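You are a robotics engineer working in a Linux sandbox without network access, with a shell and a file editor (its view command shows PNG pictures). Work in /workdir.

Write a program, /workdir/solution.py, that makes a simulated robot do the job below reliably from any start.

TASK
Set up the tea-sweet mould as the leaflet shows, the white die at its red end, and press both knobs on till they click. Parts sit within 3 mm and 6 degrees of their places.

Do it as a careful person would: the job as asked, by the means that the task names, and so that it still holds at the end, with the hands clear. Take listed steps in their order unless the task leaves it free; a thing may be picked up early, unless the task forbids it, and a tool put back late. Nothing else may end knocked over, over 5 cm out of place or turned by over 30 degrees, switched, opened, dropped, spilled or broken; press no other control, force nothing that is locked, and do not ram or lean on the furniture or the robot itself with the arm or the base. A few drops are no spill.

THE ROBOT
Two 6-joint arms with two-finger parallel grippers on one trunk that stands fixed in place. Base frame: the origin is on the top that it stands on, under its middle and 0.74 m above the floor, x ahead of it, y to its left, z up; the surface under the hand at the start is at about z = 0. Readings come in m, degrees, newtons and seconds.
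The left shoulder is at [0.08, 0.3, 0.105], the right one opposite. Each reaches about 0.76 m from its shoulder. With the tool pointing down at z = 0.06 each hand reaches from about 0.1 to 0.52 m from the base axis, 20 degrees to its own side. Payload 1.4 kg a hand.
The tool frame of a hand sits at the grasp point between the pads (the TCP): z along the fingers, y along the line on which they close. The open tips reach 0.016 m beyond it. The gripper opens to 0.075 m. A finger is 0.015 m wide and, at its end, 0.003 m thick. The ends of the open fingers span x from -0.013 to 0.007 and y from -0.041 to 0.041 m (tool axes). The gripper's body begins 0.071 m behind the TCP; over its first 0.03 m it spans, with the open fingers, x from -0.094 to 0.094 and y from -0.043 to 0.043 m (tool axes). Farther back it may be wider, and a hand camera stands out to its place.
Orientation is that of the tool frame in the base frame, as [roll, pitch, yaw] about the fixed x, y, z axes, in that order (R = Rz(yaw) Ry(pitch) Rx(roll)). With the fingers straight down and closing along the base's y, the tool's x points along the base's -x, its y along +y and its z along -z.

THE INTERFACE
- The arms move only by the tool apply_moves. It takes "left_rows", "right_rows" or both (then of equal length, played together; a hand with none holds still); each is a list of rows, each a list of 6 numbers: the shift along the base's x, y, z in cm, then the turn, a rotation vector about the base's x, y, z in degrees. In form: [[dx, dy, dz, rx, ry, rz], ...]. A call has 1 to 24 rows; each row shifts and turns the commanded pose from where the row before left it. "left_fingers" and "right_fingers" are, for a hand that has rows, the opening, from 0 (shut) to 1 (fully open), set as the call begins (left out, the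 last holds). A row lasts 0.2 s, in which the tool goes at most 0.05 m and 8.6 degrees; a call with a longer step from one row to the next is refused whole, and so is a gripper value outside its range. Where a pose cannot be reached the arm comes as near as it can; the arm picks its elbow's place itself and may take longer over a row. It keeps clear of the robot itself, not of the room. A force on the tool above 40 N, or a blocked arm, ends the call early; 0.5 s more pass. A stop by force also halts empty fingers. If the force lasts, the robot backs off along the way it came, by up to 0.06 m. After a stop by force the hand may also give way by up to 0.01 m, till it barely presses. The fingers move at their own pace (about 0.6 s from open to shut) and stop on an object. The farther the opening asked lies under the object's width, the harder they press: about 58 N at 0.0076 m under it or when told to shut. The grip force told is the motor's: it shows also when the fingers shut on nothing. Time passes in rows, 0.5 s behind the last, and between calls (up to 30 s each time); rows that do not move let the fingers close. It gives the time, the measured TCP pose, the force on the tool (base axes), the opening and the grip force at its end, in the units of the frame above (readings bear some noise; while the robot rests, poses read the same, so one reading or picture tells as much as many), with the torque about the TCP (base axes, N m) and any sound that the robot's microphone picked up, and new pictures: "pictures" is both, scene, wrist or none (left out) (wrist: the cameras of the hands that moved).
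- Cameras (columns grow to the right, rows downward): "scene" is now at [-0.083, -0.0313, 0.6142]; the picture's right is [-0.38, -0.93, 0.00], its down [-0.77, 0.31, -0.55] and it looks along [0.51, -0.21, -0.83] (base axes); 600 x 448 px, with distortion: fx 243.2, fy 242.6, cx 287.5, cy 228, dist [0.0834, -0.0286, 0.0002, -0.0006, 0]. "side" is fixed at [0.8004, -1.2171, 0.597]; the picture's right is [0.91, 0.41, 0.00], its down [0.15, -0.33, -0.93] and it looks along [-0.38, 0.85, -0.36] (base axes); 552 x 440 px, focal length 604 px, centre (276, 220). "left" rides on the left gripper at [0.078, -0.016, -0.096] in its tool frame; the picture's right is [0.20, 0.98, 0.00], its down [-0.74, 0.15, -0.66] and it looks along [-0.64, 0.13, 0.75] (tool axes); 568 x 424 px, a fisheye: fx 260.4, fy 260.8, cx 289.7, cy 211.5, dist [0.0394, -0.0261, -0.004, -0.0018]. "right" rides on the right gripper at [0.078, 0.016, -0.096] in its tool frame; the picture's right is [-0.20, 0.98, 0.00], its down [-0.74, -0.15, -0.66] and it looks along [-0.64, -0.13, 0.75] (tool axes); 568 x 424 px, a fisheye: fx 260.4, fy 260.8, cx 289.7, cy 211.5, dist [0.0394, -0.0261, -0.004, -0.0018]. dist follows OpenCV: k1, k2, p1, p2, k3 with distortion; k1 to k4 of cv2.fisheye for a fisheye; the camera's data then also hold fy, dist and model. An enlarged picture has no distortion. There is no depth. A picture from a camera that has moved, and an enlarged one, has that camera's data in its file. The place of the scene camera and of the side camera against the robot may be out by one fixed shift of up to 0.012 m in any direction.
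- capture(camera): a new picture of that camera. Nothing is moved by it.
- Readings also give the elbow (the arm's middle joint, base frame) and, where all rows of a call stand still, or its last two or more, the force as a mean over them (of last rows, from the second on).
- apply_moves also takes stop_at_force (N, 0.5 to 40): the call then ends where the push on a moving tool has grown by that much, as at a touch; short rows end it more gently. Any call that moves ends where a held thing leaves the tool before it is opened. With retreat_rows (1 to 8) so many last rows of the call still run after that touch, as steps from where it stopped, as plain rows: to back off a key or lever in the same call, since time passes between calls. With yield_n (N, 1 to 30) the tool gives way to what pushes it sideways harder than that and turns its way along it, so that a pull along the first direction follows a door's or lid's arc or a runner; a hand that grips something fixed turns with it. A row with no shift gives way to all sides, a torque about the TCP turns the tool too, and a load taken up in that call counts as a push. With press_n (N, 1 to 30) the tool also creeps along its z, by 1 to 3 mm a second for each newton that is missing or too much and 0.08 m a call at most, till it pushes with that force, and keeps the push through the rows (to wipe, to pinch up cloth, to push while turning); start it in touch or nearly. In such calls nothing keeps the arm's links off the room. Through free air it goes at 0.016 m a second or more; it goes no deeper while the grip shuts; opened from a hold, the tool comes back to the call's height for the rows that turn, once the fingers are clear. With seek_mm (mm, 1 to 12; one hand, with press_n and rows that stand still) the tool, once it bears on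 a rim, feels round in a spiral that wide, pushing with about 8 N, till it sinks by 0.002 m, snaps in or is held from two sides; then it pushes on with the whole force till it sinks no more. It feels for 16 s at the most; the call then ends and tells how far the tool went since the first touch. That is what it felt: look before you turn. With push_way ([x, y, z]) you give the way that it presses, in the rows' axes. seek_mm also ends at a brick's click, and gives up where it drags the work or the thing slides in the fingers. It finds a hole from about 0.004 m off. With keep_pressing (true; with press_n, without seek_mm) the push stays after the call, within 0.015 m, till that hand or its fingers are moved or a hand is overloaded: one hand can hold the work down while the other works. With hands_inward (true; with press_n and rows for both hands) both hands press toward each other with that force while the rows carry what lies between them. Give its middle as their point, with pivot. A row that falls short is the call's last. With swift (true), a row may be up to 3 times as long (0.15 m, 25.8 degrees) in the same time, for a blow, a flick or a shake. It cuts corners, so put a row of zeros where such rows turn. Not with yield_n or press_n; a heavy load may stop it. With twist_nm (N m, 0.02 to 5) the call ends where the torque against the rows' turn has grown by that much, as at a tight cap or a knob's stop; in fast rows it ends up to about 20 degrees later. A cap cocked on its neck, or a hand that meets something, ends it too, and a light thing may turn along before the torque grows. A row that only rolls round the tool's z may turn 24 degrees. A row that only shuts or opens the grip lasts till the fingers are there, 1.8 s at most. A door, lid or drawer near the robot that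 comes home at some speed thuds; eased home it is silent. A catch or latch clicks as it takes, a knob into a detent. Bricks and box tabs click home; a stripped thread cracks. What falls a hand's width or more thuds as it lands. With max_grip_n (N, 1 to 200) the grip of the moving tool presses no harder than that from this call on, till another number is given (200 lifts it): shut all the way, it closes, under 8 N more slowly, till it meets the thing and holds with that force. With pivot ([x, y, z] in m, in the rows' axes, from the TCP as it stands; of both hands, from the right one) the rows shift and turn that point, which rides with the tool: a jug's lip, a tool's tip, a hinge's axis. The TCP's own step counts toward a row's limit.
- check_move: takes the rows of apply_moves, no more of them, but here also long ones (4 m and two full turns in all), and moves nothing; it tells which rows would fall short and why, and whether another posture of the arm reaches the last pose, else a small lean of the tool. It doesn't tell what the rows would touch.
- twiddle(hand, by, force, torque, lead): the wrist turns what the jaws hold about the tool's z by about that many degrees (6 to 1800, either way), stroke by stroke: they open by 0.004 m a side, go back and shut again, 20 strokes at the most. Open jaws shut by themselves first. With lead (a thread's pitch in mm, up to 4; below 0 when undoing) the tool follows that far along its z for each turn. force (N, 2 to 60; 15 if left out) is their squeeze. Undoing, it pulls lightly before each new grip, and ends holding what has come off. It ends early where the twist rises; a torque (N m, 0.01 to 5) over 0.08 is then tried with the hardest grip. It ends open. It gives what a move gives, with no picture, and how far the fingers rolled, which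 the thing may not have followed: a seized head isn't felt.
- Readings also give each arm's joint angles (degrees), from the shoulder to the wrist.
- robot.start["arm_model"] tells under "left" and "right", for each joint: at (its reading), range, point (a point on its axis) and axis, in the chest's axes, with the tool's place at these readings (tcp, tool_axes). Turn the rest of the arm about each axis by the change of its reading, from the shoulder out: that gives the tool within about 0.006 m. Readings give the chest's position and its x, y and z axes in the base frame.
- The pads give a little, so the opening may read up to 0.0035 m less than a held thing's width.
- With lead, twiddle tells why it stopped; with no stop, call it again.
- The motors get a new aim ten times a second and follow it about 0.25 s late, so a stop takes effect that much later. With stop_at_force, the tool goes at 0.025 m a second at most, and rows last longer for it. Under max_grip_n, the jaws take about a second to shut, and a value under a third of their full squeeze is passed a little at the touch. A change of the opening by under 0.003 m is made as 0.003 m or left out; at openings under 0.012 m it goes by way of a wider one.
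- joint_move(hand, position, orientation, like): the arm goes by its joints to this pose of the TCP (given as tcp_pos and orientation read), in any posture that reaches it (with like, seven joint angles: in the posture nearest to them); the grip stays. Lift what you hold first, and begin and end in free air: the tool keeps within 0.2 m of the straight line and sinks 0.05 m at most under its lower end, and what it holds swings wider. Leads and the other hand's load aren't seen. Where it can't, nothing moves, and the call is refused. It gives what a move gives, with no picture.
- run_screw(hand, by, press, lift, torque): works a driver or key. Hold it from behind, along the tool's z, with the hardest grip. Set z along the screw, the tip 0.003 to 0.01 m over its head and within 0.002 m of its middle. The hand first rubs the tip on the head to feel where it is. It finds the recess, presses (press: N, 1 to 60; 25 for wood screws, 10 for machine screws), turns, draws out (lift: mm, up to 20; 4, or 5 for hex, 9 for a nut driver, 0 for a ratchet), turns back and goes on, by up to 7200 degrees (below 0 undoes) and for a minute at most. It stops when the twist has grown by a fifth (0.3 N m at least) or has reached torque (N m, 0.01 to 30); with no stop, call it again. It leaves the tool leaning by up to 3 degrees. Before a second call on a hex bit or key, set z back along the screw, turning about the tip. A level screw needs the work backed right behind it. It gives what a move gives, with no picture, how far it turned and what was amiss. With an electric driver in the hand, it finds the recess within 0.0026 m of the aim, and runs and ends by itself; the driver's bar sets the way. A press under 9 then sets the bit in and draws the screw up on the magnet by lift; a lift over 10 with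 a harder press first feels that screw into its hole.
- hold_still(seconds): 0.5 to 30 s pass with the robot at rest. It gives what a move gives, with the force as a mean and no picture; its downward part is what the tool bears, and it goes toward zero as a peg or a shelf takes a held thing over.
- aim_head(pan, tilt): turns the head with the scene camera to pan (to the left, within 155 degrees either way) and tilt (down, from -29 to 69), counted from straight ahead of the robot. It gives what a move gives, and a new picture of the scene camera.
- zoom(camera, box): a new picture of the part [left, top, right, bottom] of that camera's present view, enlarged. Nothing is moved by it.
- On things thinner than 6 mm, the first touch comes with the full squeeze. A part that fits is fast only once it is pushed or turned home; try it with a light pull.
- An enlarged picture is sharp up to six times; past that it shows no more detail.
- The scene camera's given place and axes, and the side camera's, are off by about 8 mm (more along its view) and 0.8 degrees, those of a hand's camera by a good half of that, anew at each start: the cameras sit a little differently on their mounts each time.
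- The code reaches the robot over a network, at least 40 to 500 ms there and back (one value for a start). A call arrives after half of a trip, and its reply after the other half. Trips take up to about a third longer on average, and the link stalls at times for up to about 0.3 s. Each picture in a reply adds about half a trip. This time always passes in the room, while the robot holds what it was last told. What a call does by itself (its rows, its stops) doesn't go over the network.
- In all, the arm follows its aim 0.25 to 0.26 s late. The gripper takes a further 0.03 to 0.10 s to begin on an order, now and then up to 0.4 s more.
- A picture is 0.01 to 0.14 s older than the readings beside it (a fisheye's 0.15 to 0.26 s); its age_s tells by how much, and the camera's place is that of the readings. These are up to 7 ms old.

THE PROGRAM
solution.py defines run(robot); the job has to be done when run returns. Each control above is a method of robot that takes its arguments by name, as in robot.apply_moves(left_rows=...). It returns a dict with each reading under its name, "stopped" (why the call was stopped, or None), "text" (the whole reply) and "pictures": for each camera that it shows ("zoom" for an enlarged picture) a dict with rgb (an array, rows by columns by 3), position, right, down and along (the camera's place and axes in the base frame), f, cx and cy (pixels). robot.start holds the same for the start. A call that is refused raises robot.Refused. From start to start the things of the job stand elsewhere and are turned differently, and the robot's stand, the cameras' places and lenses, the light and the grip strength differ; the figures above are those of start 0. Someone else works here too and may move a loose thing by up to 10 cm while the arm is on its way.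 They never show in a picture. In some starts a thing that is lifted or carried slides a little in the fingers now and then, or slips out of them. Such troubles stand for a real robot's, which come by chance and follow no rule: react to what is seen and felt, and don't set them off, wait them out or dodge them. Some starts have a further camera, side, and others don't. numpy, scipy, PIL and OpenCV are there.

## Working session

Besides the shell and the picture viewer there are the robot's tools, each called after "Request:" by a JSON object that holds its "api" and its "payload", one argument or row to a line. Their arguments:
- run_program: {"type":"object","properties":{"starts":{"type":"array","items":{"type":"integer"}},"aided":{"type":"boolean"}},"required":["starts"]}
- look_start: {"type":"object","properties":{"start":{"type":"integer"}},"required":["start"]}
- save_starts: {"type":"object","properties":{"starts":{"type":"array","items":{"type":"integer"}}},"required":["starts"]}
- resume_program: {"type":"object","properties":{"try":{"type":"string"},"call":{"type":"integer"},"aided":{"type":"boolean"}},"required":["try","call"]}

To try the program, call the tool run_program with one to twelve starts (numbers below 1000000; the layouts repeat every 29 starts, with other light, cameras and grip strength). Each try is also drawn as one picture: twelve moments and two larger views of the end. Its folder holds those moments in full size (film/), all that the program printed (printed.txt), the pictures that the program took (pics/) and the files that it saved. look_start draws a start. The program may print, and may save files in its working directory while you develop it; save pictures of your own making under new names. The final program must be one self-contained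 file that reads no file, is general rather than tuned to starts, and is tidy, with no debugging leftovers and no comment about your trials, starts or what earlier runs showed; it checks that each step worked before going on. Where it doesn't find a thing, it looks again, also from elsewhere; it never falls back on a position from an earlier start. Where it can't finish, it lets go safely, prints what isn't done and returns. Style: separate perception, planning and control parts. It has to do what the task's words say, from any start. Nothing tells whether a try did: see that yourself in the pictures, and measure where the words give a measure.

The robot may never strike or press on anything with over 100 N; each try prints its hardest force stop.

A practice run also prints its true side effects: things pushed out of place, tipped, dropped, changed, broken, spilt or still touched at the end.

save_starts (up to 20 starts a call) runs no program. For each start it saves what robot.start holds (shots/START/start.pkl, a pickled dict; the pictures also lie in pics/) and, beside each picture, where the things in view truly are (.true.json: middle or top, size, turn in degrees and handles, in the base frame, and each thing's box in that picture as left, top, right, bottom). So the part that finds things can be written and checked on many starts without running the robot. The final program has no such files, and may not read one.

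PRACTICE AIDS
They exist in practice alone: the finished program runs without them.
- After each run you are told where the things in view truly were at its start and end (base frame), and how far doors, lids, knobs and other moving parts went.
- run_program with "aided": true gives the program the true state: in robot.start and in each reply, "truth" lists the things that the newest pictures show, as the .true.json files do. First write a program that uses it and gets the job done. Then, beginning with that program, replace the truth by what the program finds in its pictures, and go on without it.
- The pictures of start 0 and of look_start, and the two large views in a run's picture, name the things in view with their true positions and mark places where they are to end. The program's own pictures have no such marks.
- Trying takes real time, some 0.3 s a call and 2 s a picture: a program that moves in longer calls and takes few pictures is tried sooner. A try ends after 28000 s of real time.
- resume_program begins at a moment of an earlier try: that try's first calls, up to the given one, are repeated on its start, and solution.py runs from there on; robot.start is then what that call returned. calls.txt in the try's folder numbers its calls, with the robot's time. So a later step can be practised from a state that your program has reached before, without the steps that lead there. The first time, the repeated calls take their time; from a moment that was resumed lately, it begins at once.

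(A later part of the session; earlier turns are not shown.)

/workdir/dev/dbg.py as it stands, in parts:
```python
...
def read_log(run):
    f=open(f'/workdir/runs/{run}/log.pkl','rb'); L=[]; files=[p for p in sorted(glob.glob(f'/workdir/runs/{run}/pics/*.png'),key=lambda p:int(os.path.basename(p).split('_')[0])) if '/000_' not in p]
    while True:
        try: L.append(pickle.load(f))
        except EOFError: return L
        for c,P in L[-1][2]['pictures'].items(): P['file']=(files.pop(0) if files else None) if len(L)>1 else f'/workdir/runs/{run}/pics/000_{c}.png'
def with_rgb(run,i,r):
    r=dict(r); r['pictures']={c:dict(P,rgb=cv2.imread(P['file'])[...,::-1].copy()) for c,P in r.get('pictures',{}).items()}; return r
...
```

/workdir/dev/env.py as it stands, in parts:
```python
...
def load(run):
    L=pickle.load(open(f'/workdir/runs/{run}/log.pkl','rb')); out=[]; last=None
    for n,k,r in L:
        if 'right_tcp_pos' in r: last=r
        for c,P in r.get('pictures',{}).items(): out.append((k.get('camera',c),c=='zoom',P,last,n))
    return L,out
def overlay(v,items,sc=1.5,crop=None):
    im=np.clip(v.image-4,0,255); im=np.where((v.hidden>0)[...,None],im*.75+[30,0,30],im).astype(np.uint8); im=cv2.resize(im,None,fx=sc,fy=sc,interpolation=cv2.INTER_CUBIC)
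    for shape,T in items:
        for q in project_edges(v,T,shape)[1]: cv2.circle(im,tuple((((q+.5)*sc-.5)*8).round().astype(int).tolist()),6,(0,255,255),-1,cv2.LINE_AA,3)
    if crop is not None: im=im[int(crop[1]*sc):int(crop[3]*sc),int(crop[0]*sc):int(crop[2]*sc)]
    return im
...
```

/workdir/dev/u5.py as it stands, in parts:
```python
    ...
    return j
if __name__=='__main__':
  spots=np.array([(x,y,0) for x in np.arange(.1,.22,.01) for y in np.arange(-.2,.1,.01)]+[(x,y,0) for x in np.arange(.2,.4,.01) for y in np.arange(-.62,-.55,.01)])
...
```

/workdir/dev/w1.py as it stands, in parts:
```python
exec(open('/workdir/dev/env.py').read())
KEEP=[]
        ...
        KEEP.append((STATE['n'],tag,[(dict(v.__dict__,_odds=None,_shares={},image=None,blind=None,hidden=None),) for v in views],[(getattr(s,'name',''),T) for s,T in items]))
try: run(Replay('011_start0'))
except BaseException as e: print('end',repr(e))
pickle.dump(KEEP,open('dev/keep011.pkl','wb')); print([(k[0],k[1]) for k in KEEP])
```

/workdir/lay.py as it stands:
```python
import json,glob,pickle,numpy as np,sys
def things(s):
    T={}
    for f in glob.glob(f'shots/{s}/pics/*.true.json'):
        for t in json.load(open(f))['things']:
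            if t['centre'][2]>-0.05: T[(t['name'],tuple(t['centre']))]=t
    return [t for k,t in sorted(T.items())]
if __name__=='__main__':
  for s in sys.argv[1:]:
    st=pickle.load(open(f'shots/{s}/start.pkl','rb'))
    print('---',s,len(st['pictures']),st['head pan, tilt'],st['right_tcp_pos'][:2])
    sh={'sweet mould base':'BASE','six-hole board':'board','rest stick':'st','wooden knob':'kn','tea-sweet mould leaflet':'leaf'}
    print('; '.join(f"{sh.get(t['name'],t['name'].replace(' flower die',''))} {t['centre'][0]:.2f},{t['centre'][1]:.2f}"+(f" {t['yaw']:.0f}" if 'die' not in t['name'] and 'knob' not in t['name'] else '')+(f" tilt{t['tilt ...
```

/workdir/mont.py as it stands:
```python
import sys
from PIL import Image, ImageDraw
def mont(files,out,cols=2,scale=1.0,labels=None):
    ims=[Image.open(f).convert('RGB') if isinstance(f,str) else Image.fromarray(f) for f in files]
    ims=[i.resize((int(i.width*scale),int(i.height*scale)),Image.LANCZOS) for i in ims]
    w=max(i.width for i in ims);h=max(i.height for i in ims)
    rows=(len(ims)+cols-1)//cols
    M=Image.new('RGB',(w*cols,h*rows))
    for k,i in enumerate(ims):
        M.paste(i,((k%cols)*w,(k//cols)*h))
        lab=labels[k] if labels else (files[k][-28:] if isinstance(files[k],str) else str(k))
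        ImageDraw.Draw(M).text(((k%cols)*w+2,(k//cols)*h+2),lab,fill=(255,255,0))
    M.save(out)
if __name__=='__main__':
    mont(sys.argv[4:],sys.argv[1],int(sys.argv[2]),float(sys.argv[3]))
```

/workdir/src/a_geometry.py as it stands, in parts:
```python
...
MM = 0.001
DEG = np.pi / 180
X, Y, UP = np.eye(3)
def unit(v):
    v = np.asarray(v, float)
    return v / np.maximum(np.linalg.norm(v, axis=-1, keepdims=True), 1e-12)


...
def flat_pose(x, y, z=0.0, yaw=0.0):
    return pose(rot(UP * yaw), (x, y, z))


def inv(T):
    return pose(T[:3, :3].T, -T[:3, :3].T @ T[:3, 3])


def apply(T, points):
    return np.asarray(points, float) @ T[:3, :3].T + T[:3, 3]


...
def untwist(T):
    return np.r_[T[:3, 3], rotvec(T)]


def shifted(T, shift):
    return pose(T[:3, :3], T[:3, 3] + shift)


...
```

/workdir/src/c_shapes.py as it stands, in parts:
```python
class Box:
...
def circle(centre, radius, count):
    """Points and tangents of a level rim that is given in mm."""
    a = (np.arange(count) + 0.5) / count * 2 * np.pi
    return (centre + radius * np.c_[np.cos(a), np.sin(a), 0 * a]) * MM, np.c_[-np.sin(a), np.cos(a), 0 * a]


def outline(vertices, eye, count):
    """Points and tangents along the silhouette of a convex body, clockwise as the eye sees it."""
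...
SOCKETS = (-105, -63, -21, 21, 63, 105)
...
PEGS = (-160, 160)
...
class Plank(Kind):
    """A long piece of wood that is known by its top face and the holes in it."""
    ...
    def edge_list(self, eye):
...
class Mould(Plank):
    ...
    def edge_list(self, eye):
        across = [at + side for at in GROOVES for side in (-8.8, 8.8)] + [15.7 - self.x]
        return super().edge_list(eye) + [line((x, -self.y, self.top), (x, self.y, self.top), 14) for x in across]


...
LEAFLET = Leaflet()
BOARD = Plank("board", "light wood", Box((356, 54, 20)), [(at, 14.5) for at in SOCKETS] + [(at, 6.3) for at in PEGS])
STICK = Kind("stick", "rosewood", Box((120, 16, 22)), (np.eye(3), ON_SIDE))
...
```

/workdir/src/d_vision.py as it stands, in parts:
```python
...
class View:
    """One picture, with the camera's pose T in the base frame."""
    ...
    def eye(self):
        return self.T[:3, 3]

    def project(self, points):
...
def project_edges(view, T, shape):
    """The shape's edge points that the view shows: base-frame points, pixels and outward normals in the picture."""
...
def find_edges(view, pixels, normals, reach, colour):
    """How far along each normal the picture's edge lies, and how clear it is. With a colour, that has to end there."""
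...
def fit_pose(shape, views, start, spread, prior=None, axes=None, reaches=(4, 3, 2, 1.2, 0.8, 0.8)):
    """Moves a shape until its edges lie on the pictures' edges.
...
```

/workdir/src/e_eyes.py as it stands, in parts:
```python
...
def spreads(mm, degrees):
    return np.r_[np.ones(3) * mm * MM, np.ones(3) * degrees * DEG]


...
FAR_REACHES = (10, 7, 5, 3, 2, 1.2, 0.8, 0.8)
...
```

```bash
cd /workdir; cat > dev/w2.py <<'E'
exec(open('/workdir/dev/env.py').read())
from scipy.optimize import minimize
KEEP={k[0]:k for k in pickle.load(open('dev/keep011.pkl','rb'))}; L=read_log('011_start0')
def zoomview(i):
    P=with_rgb('',i,L[i][2])['pictures']['zoom']; d=KEEP[i][2][1][0]; v=View(P,d['T']); v.table=d['table']; return v
class Shape:
    solid_colour=False
    def __init__(s,prof):
        s.prof=prof; s.v=np.vstack([circle((0,0,z),r,64)[0] for r,z in prof])
    def edges(s,eye):
        p,t=outline(s.v,eye,120); r,z=s.prof[-1]; q,u=circle((0,0,z),r,48); near=(q[:,:2]@unit(eye[:2]))>0.2*r*MM
        return np.vstack([p,q[near]]),np.vstack([t,u[near]])
def prof_die(x): r0,h0,r1,h1,H,R=x; return [(r0,-H/2),(R,-H/2+h0),(R,H/2-h1),(r1,H/2)]
if __name__=='__main__':
  ids=[101,124,147,180,267,109,114,132,137,155,167,189,276,293]
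  V={i:zoomview(i) for i in ids}; T={i:KEEP[i][3][-1][1] for i in ids}
  T[267]=T[267]
  x=np.array([12.3,4,12,3,39,14.])
  for it in range(7):
    sh=Shape(prof_die(x)); rows=[]; ms=[]; ws=[]; blocks=[]
    for n,i in enumerate(ids):
        v=V[i]; T0=flat_pose(*T[i][:3,3]) if it==0 else T[i]
        T[i]=fit_pose(sh,[v],T0,spreads(6,0.7),prior=flat_pose(*T0[:3,3]),reaches=(3,2,1.2,.8,.6) if it<2 else (.8,.5)).T
        pts,px,nr=project_edges(v,T[i],sh); sc=v.focal[0]/np.linalg.norm(T[i][:3,3]-v.eye)*MM
        miss,clear=find_edges(v,px,nr,max(2,(1 if it<3 else .5)*sc),None)
        J=np.zeros((len(px),5+3*len(ids)))
        def shift(sh2,T2):
            P=v.project(apply(T2,sh2.edges(apply(inv(T2),v.eye))[0])); P2=v.project(apply(T2,outline(sh2.v,apply(inv(T2),v.eye),2000)[0])); P=np.vstack([P2,v.project(apply(T2,circle((0,0,sh2.prof[-1][1]),sh2.prof[-1][0],800)[0]))])
            k=np.linalg.norm(px[:,None]-P[None],axis=2).argmin(1); return ((P[k]-px)*nr).sum(1)
        for k in range(5): J[:,k]=shift(Shape(prof_die(x+np.eye(6)[k]*.1)),T[i])/.1/sc
        for k in range(3): J[:,5+3*n+k]=shift(sh,shifted(T[i],np.eye(3)[k]*1e-4))/.1/sc
        rows.append(J); ms.append(miss/sc); ws.append(clear)
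    J,m,w=np.vstack(rows),np.concatenate(ms),np.concatenate(ws); d=np.zeros(J.shape[1])
    for _ in range(5):
        ww=w/(1+((m-J@d)/.15)**2); d=np.linalg.solve(J.T*ww@J+np.eye(len(d))*.02,J.T*ww@m)
    x[:5]+=d[:5]; print(x,np.median(abs(m)),(abs(m)<.25).mean())
  sh=Shape(prof_die(x)); mont([overlay(V[i],[(sh,T[i])],1,(120,120,470,560)) for i in (147,180,109,132,189,276)],'v/a.png',3,1.15)
  for i in ids: print(i,T[i][:3,3]*1000,(T[i][:3,3]-KEEP[i][3][-1][1][:3,3])*1000)
E
python dev/w2.py
```

```text
[12.87  2.23 11.99  2.76 38.14 14.  ] 0.10150390257140363 0.7662271805273834
[13.02  1.64 11.97  2.75 37.84 14.  ] 0.07193812495135204 0.8296146044624746
[13.08  1.44 11.96  2.76 37.71 14.  ] 0.060471323660218956 0.8351926977687627
[13.04  1.39 11.95  2.77 37.69 14.  ] 0.05245929013376598 0.8940162271805274
[13.    1.42 11.94  2.78 37.7  14.  ] 0.051096588764952156 0.8914807302231237
[12.98  1.44 11.94  2.78 37.72 14.  ] 0.049759631937241755 0.890973630831643
[12.98  1.45 11.95  2.77 37.73 14.  ] 0.04887646885978693 0.8813387423935092
101 [327.29 133.15  25.26] [ 1.42 -0.85 -0.62]
124 [266.48 197.92  26.5 ] [-0.15  0.09  1.11]
147 [459.72  53.5   16.99] [ 1.05 -0.39 -2.26]
180 [267.2 136.2  31.1] [-1.63 -2.15  4.12]
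267 [330.75 200.1   32.81] [-3.35 -4.39  5.75]
109 [268.21 -48.68  63.58] [-0.65  0.81  1.61]
114 [267.46 -45.63  50.9 ] [-1.29  1.55  2.48]
132 [267.48 -90.34  72.78] [-1.2   1.52  1.73]
137 [264.93 -87.85  51.03] [-1.74  2.03  2.18]
155 [ 264.5  -130.09   53.39] [-1.43  1.56  1.93]
167 [ 262.52 -129.3    55.28] [-1.74  2.01  2.24]
189 [ 261.65 -173.46   73.33] [-5.35 -1.8   4.96]
276 [ 255.71 -262.15   74.46] [-0.86 -2.93  1.49]
293 [ 251.38 -260.13   54.93] [-3.54 -7.57  3.38]
```

View /workdir/v/a.png

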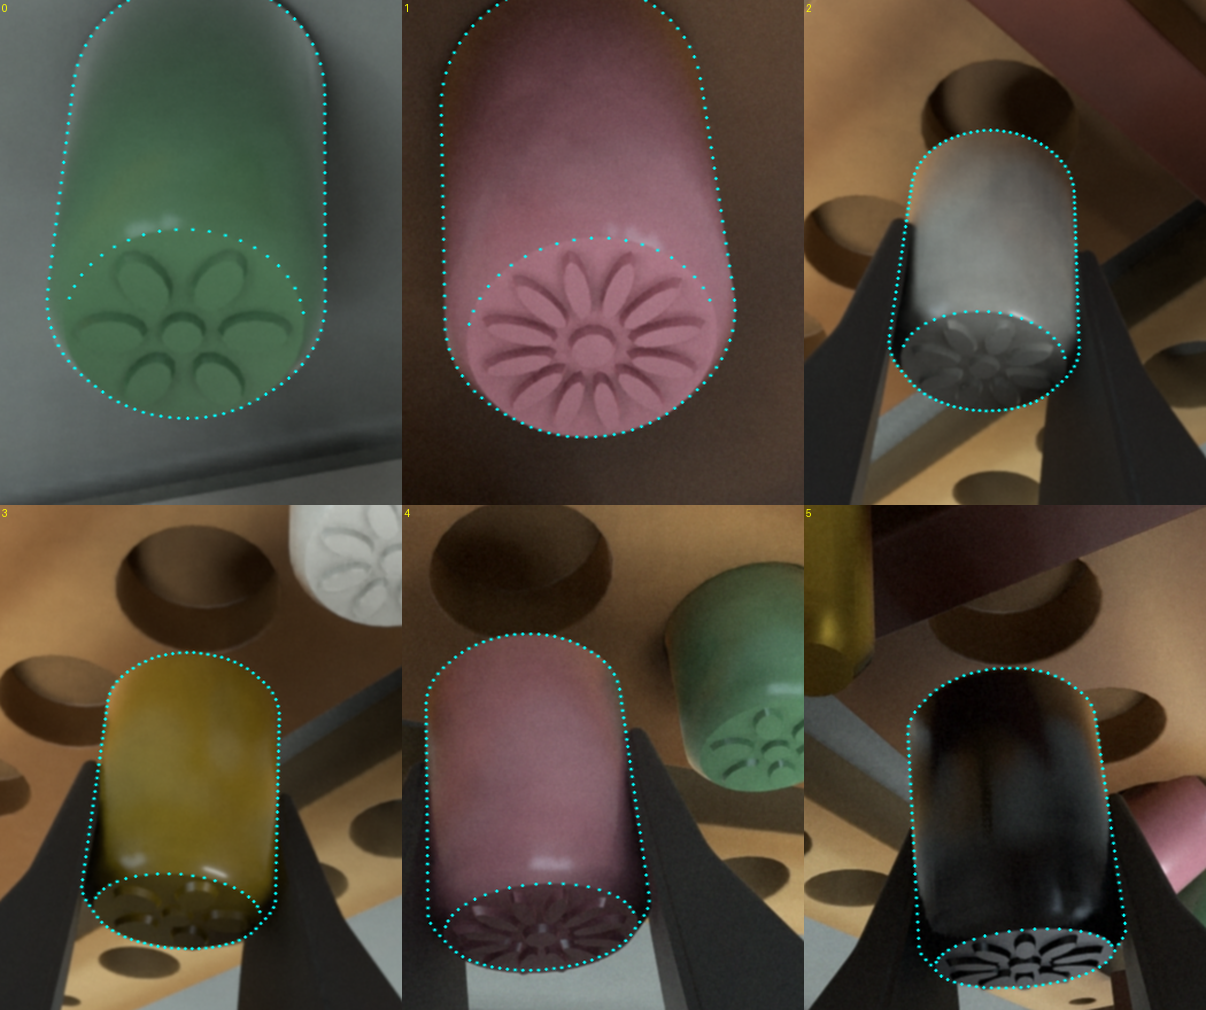

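```bash
cd /workdir; cat > dev/w3.py <<'E'
exec(open('/workdir/dev/w2.py').read().split("if __name__")[0])
sh=Shape(prof_die([13,1.4,12,2.8,37.7,14]))
for i,k in ((120,0),(143,1),(173,2),(212,3),(300,5)):
    v=zoomview(i); M=KEEP[i][3][0][1]; T0=M@flat_pose(SOCKETS[k]*MM,0,(17+18.85)*MM)
    class Up(Shape):
        def edges(s,eye):
            p,t=super().edges(eye); ok=p[:,2]>-6*MM; return p[ok],t[ok]
    f=fit_pose(Up(sh.prof),[v],T0,spreads(6,1),reaches=(3,2,1.2,.8,.6,.5)); ray=unit(T0[:3,3]-v.eye); d=(f.T[:3,3]-T0[:3,3])*1000
    print(i,f.matched,f.shown,untwist(inv(T0)@f.T)*S6,'along ray',d@ray,'dist',np.linalg.norm(T0[:3,3]-v.eye))
class Sil(Shape):
    def edges(s,eye): return outline(s.v,eye,120)
def prof(x): r0,r2,h2,r1,H,h1=x; return [(r0,-H/2),(13,H/2-h1),(r2,H/2-h2),(r1,H/2)]
ids=[368,378,383,393,398]
V={i:zoomview(i) for i in ids}; T={i:KEEP[i][3][-1][1] for i in ids}; T0=dict(T)
x=np.array([13,11.5,2.5,8,26,7.]); x0=x.copy()
for it in range(8):
    sh=Sil(prof(x)); rows=[]; ms=[]; ws=[]
    for n,i in enumerate(ids):
        v=V[i]; T[i]=fit_pose(sh,[v],T[i],spreads(6,1.5),prior=T0[i],reaches=(3,2,1.2,.8,.6) if it<2 else (.8,.5)).T
        pts,px,nr=project_edges(v,T[i],sh); sc=v.focal[0]/np.linalg.norm(T[i][:3,3]-v.eye)*MM
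        miss,clear=find_edges(v,px,nr,max(2,(1 if it<3 else .5)*sc),None); J=np.zeros((len(px),6+3*len(ids)))
        def shift(sh2,T2):
            P=v.project(apply(T2,outline(sh2.v,apply(inv(T2),v.eye),3000)[0])); k=np.linalg.norm(px[:,None]-P[None],axis=2).argmin(1); return ((P[k]-px)*nr).sum(1)
        for k in range(6): J[:,k]=shift(Sil(prof(x+np.eye(6)[k]*.1)),T[i])/.1/sc
        for k in range(3): J[:,6+3*n+k]=shift(sh,shifted(T[i],np.eye(3)[k]*1e-4))/.1/sc
        rows.append(J); ms.append(miss/sc); ws.append(clear)
    J,m,w=np.vstack(rows),np.concatenate(ms),np.concatenate(ws); d=np.zeros(J.shape[1]); R=np.eye(len(d))*.05; R[4,4]=1e3
    for _ in range(5):
        ww=w/(1+((m-J@d)/.15)**2); d=np.linalg.solve(J.T*ww@J+R,J.T*ww@m)
    x+=d[:6]; print(x,np.median(abs(m)),(abs(m)<.25).mean())
for i in ids: print(i,T[i][:3,3]*1000,untwist(T[i]@inv(T0[i]))[3:]/DEG,(T[i][:3,3]-T0[i][:3,3])*1000)
for v in V.values(): v.image=255*(v.image/255)**.6
mont([overlay(V[i],[(Sil(prof(x)),T[i])],1.2,(130,140,430,480)) for i in (368,378,393)],'v/a.png',3,1)
E
python dev/w3.py
```

```text
120 87 92 [-0.61 -0.45  0.15 -0.02  0.07  0.01] along ray -0.5160877798277477 dist 0.1881912985344365
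143 90 92 [-0.73 -0.71 -0.13  0.07 -0.03  0.04] along ray -0.5164035180913491 dist 0.17860232041347002
173 79 89 [-0.41 -0.32  0.74 -0.39  0.19 -0.03] along ray -0.9022882593997902 dist 0.19311519991947967
212 48 92 [ 0.53  0.52  3.28 -0.48  0.97 -0.01] along ray -2.36862228514101 dist 0.18342764490355287
300 46 91 [ 0.8  -0.05  0.14 -0.75  0.37 -0.02] along ray -0.6581336914611404 dist 0.17198897403494123
[13.01 11.4   2.31  8.79 26.    5.47] 0.09925379830716091 0.6766666666666666
[13.04 11.55  2.6   8.96 26.    4.75] 0.08004528519828069 0.7916666666666666
[13.02 11.46  2.54  9.1  26.    4.51] 0.05556545308138043 0.8466666666666667
[13.02 11.39  2.41  9.13 26.    4.59] 0.055874232647225366 0.89
[13.03 11.14  2.11  9.15 26.    4.56] 0.05426634864396246 0.8916666666666667
[13.01 10.97  1.87  9.17 26.    4.54] 0.05262832952823106 0.8966666666666666
[13.02 10.89  1.78  9.16 26.    4.55] 0.055307657814041455 0.9
[13.02 10.83  1.72  9.15 26.    4.56] 0.05388868162232989 0.8966666666666666
368 [ 264.71 -423.21   18.87] [-0.51  0.27 -0.04] [ 0.25 -0.41 -0.35]
378 [254.03  14.49  95.11] [ 0.41  0.4  -0.02] [-0.65 -1.08  2.04]
383 [252.05  12.33  79.55] [-0.13  0.55  0.08] [-0.6  -0.86  1.87]
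393 [252.1   11.01  79.58] [-0.46  0.66  0.1 ] [-0.51 -0.8   1.87]
398 [251.17   8.73  79.93] [-0.43  0.58  0.07] [-0.52 -0.86  2.  ]
```

View /workdir/v/a.png

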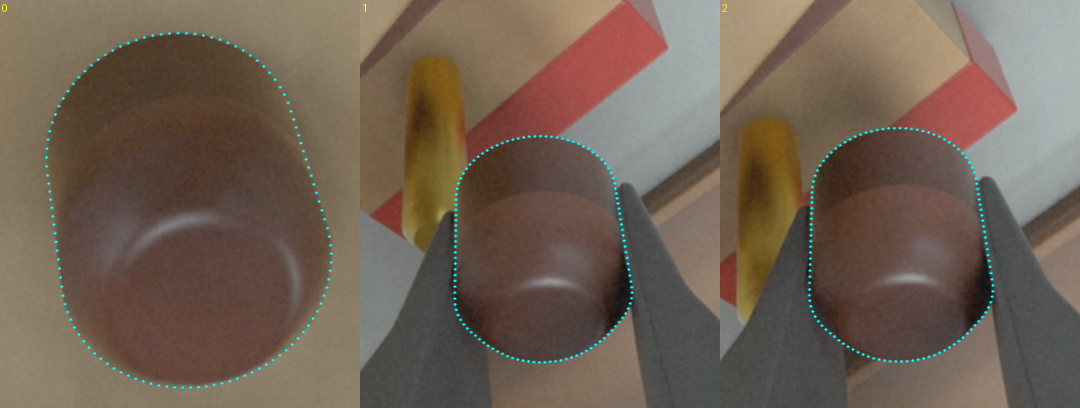

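```bash
cd /workdir; cat > dev/w4.py <<'E'
exec(open('/workdir/dev/w2.py').read().split("if __name__")[0])
def wideview(i):
    j=i-1; c=list(L[j][2]['pictures'])[0]; P=with_rgb('',j,L[j][2])['pictures'][c]; d=KEEP[i][2][0][0]; v=View(P,d['T']); v.table=d['table']; return v
ims=[]
for i in (304,324,333):
    V=[wideview(i),zoomview(i)]; T0=KEEP[i][3][-1][1]
    res=[]
    for dx in (0,-42,42):
        f=fit_pose(BOARD,V,T0@flat_pose(dx*MM,0),spreads(10,2),reaches=FAR_REACHES); res.append((f.matched,f.shown,dx,f.T))
    print([r[:3] for r in res]); T=max(res,key=lambda r:r[0]/r[1])[3]
    for it in range(3):
      for v in V[1:]:
        for at,r in BOARD.holes:
            class C:
                def edges(s,eye): return circle((at,0,10),r,60)
            pts,px,nr=project_edges(v,T,C())
            if len(px)>40:
                sl=((v.project(pts+unit(pts-apply(T,(at*MM,0,.01)))*1e-4)-px)*nr).sum(1)/.1
                miss,clear=find_edges(v,px,nr,4,None)
                if it==0: print(i,at,r+np.median(miss/sl))
    ims+=[overlay(V[1],[(BOARD,T)],.7)]
# peg
for i in (293,285,378,109):
    v=zoomview(i); M=KEEP[i][3][0][1]
    for at in PEGS:
        for pr in ([(5.7,30),(5.7,73),(3.9,76)],):
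            sh=Shape(pr); T0=M@flat_pose(at*MM,0)
            if len(project_edges(v,T0,sh)[0])>30 and i!=378:
                f=fit_pose(sh,[v],T0,spreads(1.5,.3),reaches=(2,1.2,.8,.5,.4)); print('peg',i,f.matched,f.shown,untwist(inv(T0)@f.T)*S6)
                if i in(293,109): ims.append(overlay(v,[(sh,f.T)],.7))
mont(ims,'v/a.png',3,1)
E
python dev/w4.py
```

```text
[(417, 529, 0), (298, 450, -42), (394, 584, 42)]
304 -105 14.622099755123784
304 -63 14.75222128062091
304 -21 15.196238074735522
304 21 15.081984333966247
304 63 15.176127656535021
304 105 15.095126962971943
304 160 6.39010584481846
[(315, 532, 0), (341, 454, -42), (361, 588, 42)]
324 -63 14.686080318471095
324 -21 14.891837376701142
324 21 15.187931714451686
324 63 15.131449547101486
324 105 15.149620592241423
324 160 6.448314234156009
[(227, 369, 0), (231, 329, -42), (223, 397, 42)]
333 21 14.65225930230787
333 63 14.88821633912392
peg 293 121 132 [ 2.9  -1.77  2.27 -0.34  0.19  0.01]
peg 285 125 132 [ 2.77 -1.54  2.09 -0.33  0.22  0.  ]
peg 109 89 89 [-0.99 -2.87  4.43 -0.31  0.13  0.01]
```

View /workdir/v/a.png

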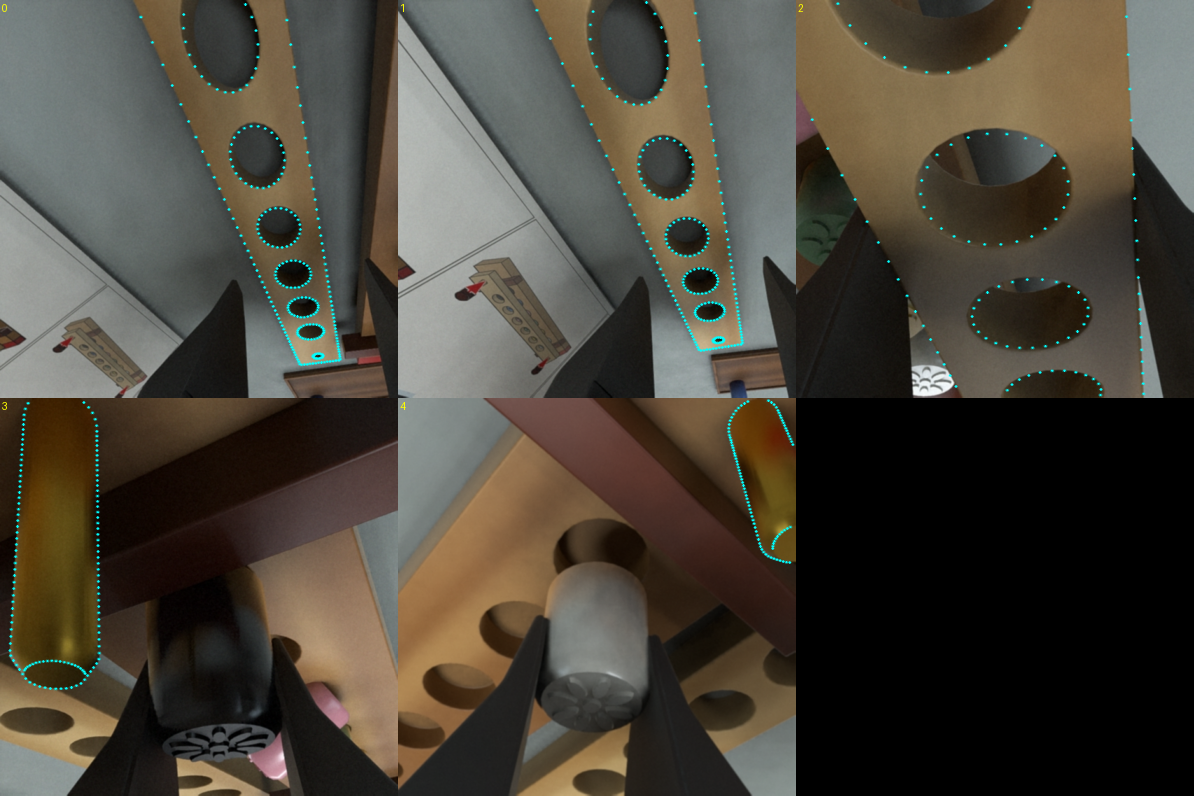

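```bash
cd /workdir; cat > dev/w4.py <<'E'
exec(open('/workdir/dev/w2.py').read().split("if __name__")[0])
def wideview(i):
    j=i-1; c=list(L[j][2]['pictures'])[0]; P=with_rgb('',j,L[j][2])['pictures'][c]; d=KEEP[i][2][0][0]; v=View(P,d['T']); v.table=d['table']; return v
BOARD=Plank("board", "light wood", Box((356, 54, 20)), [(at, 15.2) for at in SOCKETS] + [(at, 6.5) for at in PEGS])
for i in (304,324,333):
    V=[wideview(i),zoomview(i)]; T0=KEEP[i][3][-1][1]
    res=[]
    for dx in (0,-42,42):
        f=fit_pose(BOARD,V,T0@flat_pose(dx*MM,0),spreads(10,2),reaches=FAR_REACHES+(.5,.5)); res.append((f.matched,f.shown,dx,f.T))
    print([r[:3] for r in res]); T=res[0 if i==304 else 1][3]; print(T[:3,3]*1000)
    for v in V:
        out=[]
        for k,e in enumerate(BOARD.edge_list(apply(inv(T),v.eye))):
            class C:
                def edges(s,eye): return e
            pts,px,nr=project_edges(v,T,C())
            if len(px)>8:
                loc=apply(inv(T),pts); outw=unit((loc-e[0].mean(0))) if k<8 else np.tile(np.cross(e[1][0],UP)*np.sign(np.cross(e[1][0],UP)@e[0][0]),(len(loc),1))
                sl=((v.project(pts+outw@T[:3,:3].T*1e-4)-px)*nr).sum(1)/.1
                miss,clear=find_edges(v,px,nr,4,None); out.append(f"{k}:{np.median(miss/sl):.2f}")
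        print(i,*out)
for i in (293,285,109):
    v=zoomview(i); M=KEEP[i][3][0][1]
    for at in PEGS:
        for pr in ([(6,30),(6,73),(4,76)],[(6,30),(6,74),(4,76)],[(6,30),(6,72.5),(4.2,76)]):
            sh=Shape(pr); T0=M@flat_pose(at*MM,0)
            if len(project_edges(v,T0,sh)[0])>30:
                f=fit_pose(sh,[v],T0,spreads(1.5,.3),reaches=(2,1.2,.8,.5,.3,.2)); print('peg',i,f.matched,f.shown,untwist(inv(T0)@f.T)*S6)
E
python dev/w4.py
```

```text
[(527, 539, 0), (399, 457, -42), (495, 599, 42)]
[ 361.19 -141.76   10.16]
304 1:-0.04 2:-0.09 3:-0.22 4:-0.21 5:-0.31 7:-0.25 8:-0.13 10:-0.23 11:-0.39
304 0:-0.09 1:-0.03 2:0.01 3:-0.05 4:-0.01 5:-0.13 7:-0.13 8:-0.05 10:-0.17 11:-0.02
[(454, 542, 0), (458, 462, -42), (464, 602, 42)]
[ 427.16 -137.67   10.36]
324 1:-0.12 2:-0.10 3:-0.09 4:-0.20 5:-0.24 7:-0.35 8:-0.09 10:-0.19 11:-0.35
324 1:-0.11 2:-0.04 3:-0.04 4:-0.07 5:-0.05 7:-0.08 8:-0.06 10:-0.11 11:0.09
[(289, 376, 0), (300, 335, -42), (299, 408, 42)]
[ 201.38 -185.76   85.09]
333 2:0.00 3:-0.09 4:0.01 5:-0.17 7:-0.30 8:-0.05 10:-0.19 11:-0.29
333 2:-0.00 3:-0.06 4:0.04 5:-0.25 8:-0.10 10:-0.01
peg 293 122 139 [ 0.61  0.06  0.62 -0.47  0.14  0.  ]
peg 293 119 139 [ 0.64  0.06  0.62 -0.47  0.12  0.  ]
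peg 293 99 140 [ 0.64  0.06  0.75 -0.45  0.13  0.  ]
peg 285 117 136 [ 0.62  0.21  0.56 -0.44  0.23  0.  ]
peg 285 111 135 [ 0.64  0.22  0.53 -0.44  0.19  0.  ]
peg 285 98 136 [ 0.65  0.22  0.62 -0.45  0.17 -0.  ]
peg 109 72 91 [-0.13 -0.37  1.28 -0.25  0.01 -0.01]
peg 109 64 89 [-0.26 -0.89  0.72 -0.35  0.01 -0.02]
peg 109 63 88 [-0.24 -0.84  0.56 -0.38  0.02 -0.02]
```

```bash
cd /workdir; grep -E "settle|grip|plan|pushed" runs/011_start0/printed.txt | cut -c1-110 | awk -F'[][ ]' '$2<=208' | grep -v -E "plan.*XX" | awk '{ if ($3=="plan") {print $3,$4,$5,$6} else print }' | uniq | head -70; sed -n '1,6p;108,112p' runs/011_start0/calls.txt | cut -c1-150; grep -n "" runs/011_start0/calls.txt | tail -1 | cut -c1-100
```

```text
plan stick: right 2.57
plan stick: right 1.98
[50 88s] settle: [ 0.8  -0.03 -0.01] [ 0.1   0.14 -0.19  0.02  0.02 -0.16]
[51 90s] grip: 14.8 58.2 [ 0.9  -0.02 -0.02]
[57 102s] settle: [ 0.16 -0.81 -1.44] [-0.06 -0.01  0.34 -0.28  0.1  -0.07]
[58 107s] settle: [ 0.56 -1.   -1.4 ] [-0.12  0.2   0.04  0.02  0.16  0.07]
[61 112s] settle: [0.51 0.15 0.21] [-0.02 -0.06  0.01 -0.13  0.05 -0.1 ]
[62 117s] settle: [-0.39 -0.64  0.56] [-0.11 -0.01 -0.05  0.23 -0.19 -0.19]
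[65 123s] pushed: [-0.17 -0.06 -1.47  0.05 -0.3   0.03] [-1.3, -1.0, 0.2]
plan stick: right 4.59
plan stick: right 4.01
[79 147s] settle: [2.99 0.96 1.44] [ 0.31  0.11 -0.47  0.03  0.02  0.61]
[80 152s] settle: [-0.12  1.08 -0.46] [ 0.11  0.11 -0.1   0.23 -0.    0.07]
[81 154s] grip: 14.8 58.1 [0.16 1.38 0.76]
[87 167s] settle: [ 2.85 -0.95 -0.08] [-0.27  0.03 -0.28 -0.35 -0.06 -0.29]
[88 172s] settle: [0.2  0.   0.12] [-0.05  0.12 -0.14  0.11 -0.07 -0.09]
[91 178s] pushed: [ 0.71 -0.76 -2.23 -0.02 -0.27 -0.03] [-0.4, -0.3, -0.7]
plan white die: left
[105 206s] settle: [ 0.63 -0.93  0.38] [ 0.08  0.18 -0.33  0.15 -0.03 -0.04]
[106 208s] grip: 26.6 57.9 [ 0.63 -0.92  0.38]
[111 218s] settle: [ 0.51  1.38 -1.04] [-0.15  0.08  0.12  0.06  0.01 -0.02]
[112 222s] settle: [ 0.19  0.57 -2.16] [-0.01  0.31  0.    0.03  0.11 -0.07]
[115 228s] pushed: [ 1.93  1.21 -2.33  0.1  -0.69  0.06] [2.2, -3.9, 1.4]
plan yellow die: left
[128 251s] settle: [ 0.88 -1.05  1.13] [ 0.12 -0.23 -0.01 -0.22 -0.02  0.14]
[129 252s] grip: 26.6 58.3 [ 0.88 -1.15  1.13]
[134 264s] settle: [0.59 1.32 0.55] [-0.14  0.11 -0.34  0.55 -0.02 -0.16]
[135 268s] settle: [ 0.08  0.68 -2.54] [-0.    0.13  0.35 -0.26  0.09 -0.13]
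[138 274s] pushed: [ 2.6   0.03  0.67 -0.06 -0.7   0.14] [2.6, -3.7, 1.8]
plan green die: left
[150 295s] settle: [ 0.54 -1.23  1.71] [ 0.06 -0.17 -0.05 -0.15 -0.07  0.2 ]
[151 300s] settle: [0.74 0.08 1.51] [-0.02 -0.26  0.15 -0.24  0.08  0.03]
[152 301s] grip: 26.6 57.8 [ 0.54 -0.23  1.61]
[156 311s] settle: [-1.29  1.35 -2.67] [ 0.05  0.35 -0.08  0.45 -0.08 -0.15]
[157 315s] settle: [-0.27  1.07 -0.69] [-0.08  0.08 -0.02  0.26 -0.19 -0.17]
[160 320s] settle: [-0.86  0.1  -1.36] [ 0.05  0.2  -0.07  0.16 -0.1   0.06]
[161 325s] settle: [ 0.65 -0.77 -0.19] [ 0.01  0.15 -0.19 -0.07  0.12  0.11]
[164 330s] settle: [-0.16 -0.16  0.88] [ 0.03 -0.12  0.02 -0.02  0.04  0.13]
[165 335s] settle: [-0.16  0.24  0.76] [ 0.01 -0.09 -0.02  0.1  -0.08 -0.28]
[168 341s] pushed: [ 2.63  0.2   1.92 -0.04 -0.78  0.07] [1.4, -2.7, 2.0]
plan pink die: right
[184 377s] settle: [ 1.35 -3.29 -0.27] [-0.28 -0.21  0.35  0.24  0.11 -0.01]
[185 381s] settle: [-0.32 -1.1  -1.42] [-0.02 -0.2   0.66 -0.4   0.04  0.1 ]
[186 383s] grip: 26.6 57.6 [-0.52 -2.21 -0.57]
[191 394s] settle: [-0.29 -0.32 -0.27] [ 0.01  0.23 -0.15  0.24  0.01 -0.23]
[192 399s] settle: [0.4  0.3  0.26] [-0.12  0.1  -0.13  0.02 -0.19 -0.09]
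[195 404s] settle: [-0.4   0.13 -0.65] [ 0.17  0.03  0.12 -0.08  0.19  0.21]
[196 409s] settle: [-0.11  0.25 -0.26] [ 0.06  0.07  0.   -0.02 -0.02 -0.08]
[199 414s] settle: [0.24 0.54 0.83] [-0.2  -0.12 -0.08 -0.01 -0.42 -0.17]
[200 419s] settle: [-0.29  1.56 -0.32] [ 0.45  0.12 -0.01 -0.15  0.15  0.08]
[203 424s] settle: [ 0.06 -0.97  0.73] [-0.31 -0.12 -0.09  0.24 -0.13 -0.05]
[204 428s] settle: [-0.21 -0.61  0.04] [-0.04 -0.07  0.03  0.1   0.09  0.01]
[207 434s] pushed: [ 0.25  0.62  2.24  0.16 -0.56  0.17] [0.0, 0.0, 4.2]
1 1.1 s joint_move
2 2.8 s joint_move
3 4.0 s aim_head
4 4.1 s capture
5 9.9 s apply_moves
6 10.0 s capture
108 211.3 s capture
109 211.5 s zoom
110 213.1 s apply_moves
111 217.7 s apply_moves
112 222.3 s apply_moves
421:421 866.7 s zoom
```

```bash
cd /workdir; python - <<'E'
import pickle
from lay import things
for s in range(29):
    st=pickle.load(open(f'shots/{s}/start.pkl','rb')); T=things(s)
    g=lambda n:[(round(t['centre'][0],2),round(t['centre'][1],2),round(t['yaw'])) for t in T if n in t['name']]
    print(s,[round(x,2) for x in st['left_tcp_pos']],[round(x,2) for x in st['right_tcp_pos']],'M',*g('base'),'B',*g('board'),'L',*g('leaflet'),'S',*g('stick'),'K',*[k[:2] for k in g('knob')])
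E
```

```text
0 [0.39, 0.29, 0.11] [0.24, -0.49, 0.12] M (0.27, -0.15, -94) B (0.37, -0.14, -90) L S (0.34, -0.45, 2) (0.52, -0.45, -50) K (0.27, -0.42) (0.28, -0.48)
1 [0.4, 0.3, 0.11] [0.4, -0.3, 0.12] M (0.29, -0.14, -89) B (0.39, -0.14, -90) L (0.6, -0.17, -97) S (0.32, -0.45, 11) (0.45, -0.31, 180) K (0.25, -0.43) (0.26, -0.49)
2 [0.4, 0.29, 0.11] [0.24, -0.49, 0.12] M (0.27, -0.15, -94) B (0.41, -0.15, -90) L S (0.31, -0.45, 4) (0.5, -0.47, 136) K (0.25, -0.42) (0.25, -0.48)
3 [0.4, 0.29, 0.13] [0.4, -0.3, 0.13] M (0.36, -0.18, -44) B (0.44, -0.12, -50) L (0.6, 0.05, -43) S (0.62, -0.35, 42) (0.63, -0.19, -136) K (0.36, -0.49) (0.59, -0.42)
4 [0.4, 0.3, 0.11] [0.39, -0.3, 0.12] M (0.37, -0.17, -45) B (0.48, -0.09, -41) L (0.58, 0.07, -45) S (0.63, -0.35, 45) (0.81, -0.3, -153) K (0.43, -0.38) (0.54, -0.36)
5 [0.4, 0.3, 0.11] [0.4, -0.3, 0.12] M (0.28, -0.09, -90) B (0.39, -0.07, -87) L (0.59, -0.08, -86) S (0.31, -0.38, 0) (0.49, -0.34, 87) K (0.23, -0.32) (0.25, -0.41)
6 [0.4, 0.3, 0.11] [0.4, -0.3, 0.12] M (0.28, -0.14, -90) B (0.41, -0.14, -83) L (0.58, -0.13, -89) S (0.35, -0.44, -2) (0.41, -0.44, -2) K (0.28, -0.38) (0.29, -0.47)
7 [0.4, 0.3, 0.11] [0.25, -0.49, 0.12] M (0.28, -0.13, -83) B (0.39, -0.14, -90) L S (0.34, -0.45, -5) (0.53, -0.44, 146) K (0.27, -0.47) (0.28, -0.41)
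8 [0.4, 0.3, 0.11] [0.21, -0.52, 0.12] M (0.28, -0.2, -86) B (0.4, -0.17, -87) L S (0.35, -0.49, 0) (0.5, -0.55, -170) K (0.13, -0.4) (0.28, -0.52)
9 [0.4, 0.29, 0.11] [0.4, -0.3, 0.12] M (0.38, -0.18, -49) B (0.47, -0.1, -48) L (0.62, 0.01, -46) S (0.63, -0.35, 42) (0.67, -0.31, 42) K (0.39, -0.43) (0.6, -0.41)
10 [0.4, 0.3, 0.11] [0.4, -0.29, 0.12] M (0.27, -0.13, -94) B (0.39, -0.13, -92) L (0.6, -0.14, -98) S (0.33, -0.45, 8) (0.49, -0.44, 155) K (0.18, -0.33) (0.27, -0.49)
11 [0.4, 0.3, 0.11] [0.25, -0.49, 0.12] M (0.3, -0.14, -92) B (0.42, -0.16, -87) L S (0.35, -0.44, 0) (0.55, -0.42, 106) K (0.15, -0.33) (0.28, -0.47)
12 [0.4, 0.3, 0.11] [0.4, -0.3, 0.12] M (0.28, -0.13, -88) B (0.38, -0.14, -92) L (0.6, -0.12, -92) S (0.35, -0.43, 3) (0.4, -0.43, 3) K (0.25, -0.38) (0.28, -0.47)
13 [0.4, 0.29, 0.11] [0.4, -0.3, 0.12] M (0.29, -0.14, -91) B (0.4, -0.14, -96) L (0.61, -0.14, -91) S (0.35, -0.44, 0) (0.41, -0.44, 0) K (0.28, -0.47) (0.3, -0.38)
14 [0.4, 0.3, 0.11] [0.4, -0.3, 0.12] M (0.29, -0.13, -93) B (0.42, -0.14, -87) L (0.6, -0.15, -98) S (0.36, -0.43, -6) (0.41, -0.44, -6) K (0.29, -0.46) (0.3, -0.39)
15 [0.4, 0.3, 0.11] [0.4, -0.3, 0.12] M (0.27, -0.14, -89) B (0.42, -0.12, -90) L (0.62, -0.17, -90) S (0.35, -0.43, 2) (0.4, -0.42, 2) K (0.18, -0.24) (0.28, -0.46)
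16 [0.4, 0.3, 0.12] [0.17, -0.54, 0.13] M (0.23, -0.25, -84) B (0.37, -0.24, -87) L S (0.3, -0.54, 0) (0.35, -0.54, 0) K (0.26, -0.48) (0.42, -0.56)
17 [0.4, 0.3, 0.11] [0.4, -0.3, 0.12] M (0.28, -0.14, -82) B (0.42, -0.14, -90) L (0.58, -0.14, -88) S (0.34, -0.44, 4) (0.41, -0.42, 4) K (0.27, -0.41) (0.28, -0.48)
18 [0.4, 0.3, 0.12] [0.4, -0.3, 0.12] M (0.36, -0.16, -44) B (0.45, -0.12, -46) L (0.59, 0.03, -47) S (0.62, -0.36, 45) (0.76, -0.27, 63) K (0.33, -0.45) (0.6, -0.43)
19 [0.4, 0.3, 0.13] [0.22, -0.51, 0.12] M (0.29, -0.18, -88) B (0.42, -0.17, -85) L S (0.34, -0.49, -3) (0.52, -0.51, 6) K (0.14, -0.39) (0.28, -0.52)
20 [0.4, 0.3, 0.11] [0.4, -0.3, 0.12] M (0.28, -0.14, -89) B (0.4, -0.15, -89) L (0.58, -0.16, -82) S (0.32, -0.45, 2) (0.39, -0.43, -4) K (0.25, -0.42) (0.25, -0.48)
21 [0.4, 0.3, 0.11] [0.39, -0.3, 0.12] M (0.39, -0.17, -45) B (0.47, -0.1, -48) L (0.59, 0.05, -46) S (0.63, -0.35, 45) (0.67, -0.31, 45) K (0.37, -0.4) (0.61, -0.41)
22 [0.4, 0.29, 0.11] [0.24, -0.5, 0.12] M (0.3, -0.12, -89) B (0.41, -0.12, -91) L S (0.33, -0.44, 1) (0.39, -0.44, 1) K (0.24, -0.39) (0.27, -0.47)
23 [0.4, 0.3, 0.11] [0.21, -0.52, 0.12] M (0.28, -0.19, -91) B (0.39, -0.22, -90) L S (0.34, -0.5, -2) (0.4, -0.5, -2) K (0.28, -0.46) (0.57, -0.48)
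24 [0.4, 0.3, 0.1] [0.24, -0.49, 0.12] M (0.28, -0.15, -89) B (0.41, -0.13, -81) L S (0.35, -0.44, 0) (0.41, -0.44, 0) K (0.26, -0.39) (0.28, -0.47)
25 [0.4, 0.29, 0.11] [0.4, -0.29, 0.13] M (0.28, -0.14, -94) B (0.39, -0.16, -85) L (0.58, -0.16, -83) S (0.35, -0.44, 0) (0.41, -0.44, 0) K (0.18, -0.31) (0.28, -0.47)
26 [0.4, 0.29, 0.11] [0.4, -0.29, 0.12] M (0.37, -0.17, -49) B (0.44, -0.1, -43) L (0.58, 0.04, -43) S (0.62, -0.19, -137) (0.63, -0.35, 45) K (0.3, -0.42) (0.61, -0.41)
27 [0.4, 0.3, 0.11] [0.4, -0.3, 0.12] M (0.28, -0.14, -89) B (0.39, -0.12, -81) L (0.58, -0.17, -90) S (0.35, -0.44, -4) (0.41, -0.45, -4) K (0.28, -0.39) (0.29, -0.47)
28 [0.4, 0.3, 0.11] [0.4, -0.3, 0.12] M (0.29, -0.15, -90) B (0.4, -0.15, -82) L (0.59, -0.14, -92) S (0.34, -0.44, 5) (0.4, -0.44, 5) K (0.27, -0.39) (0.28, -0.48)
```

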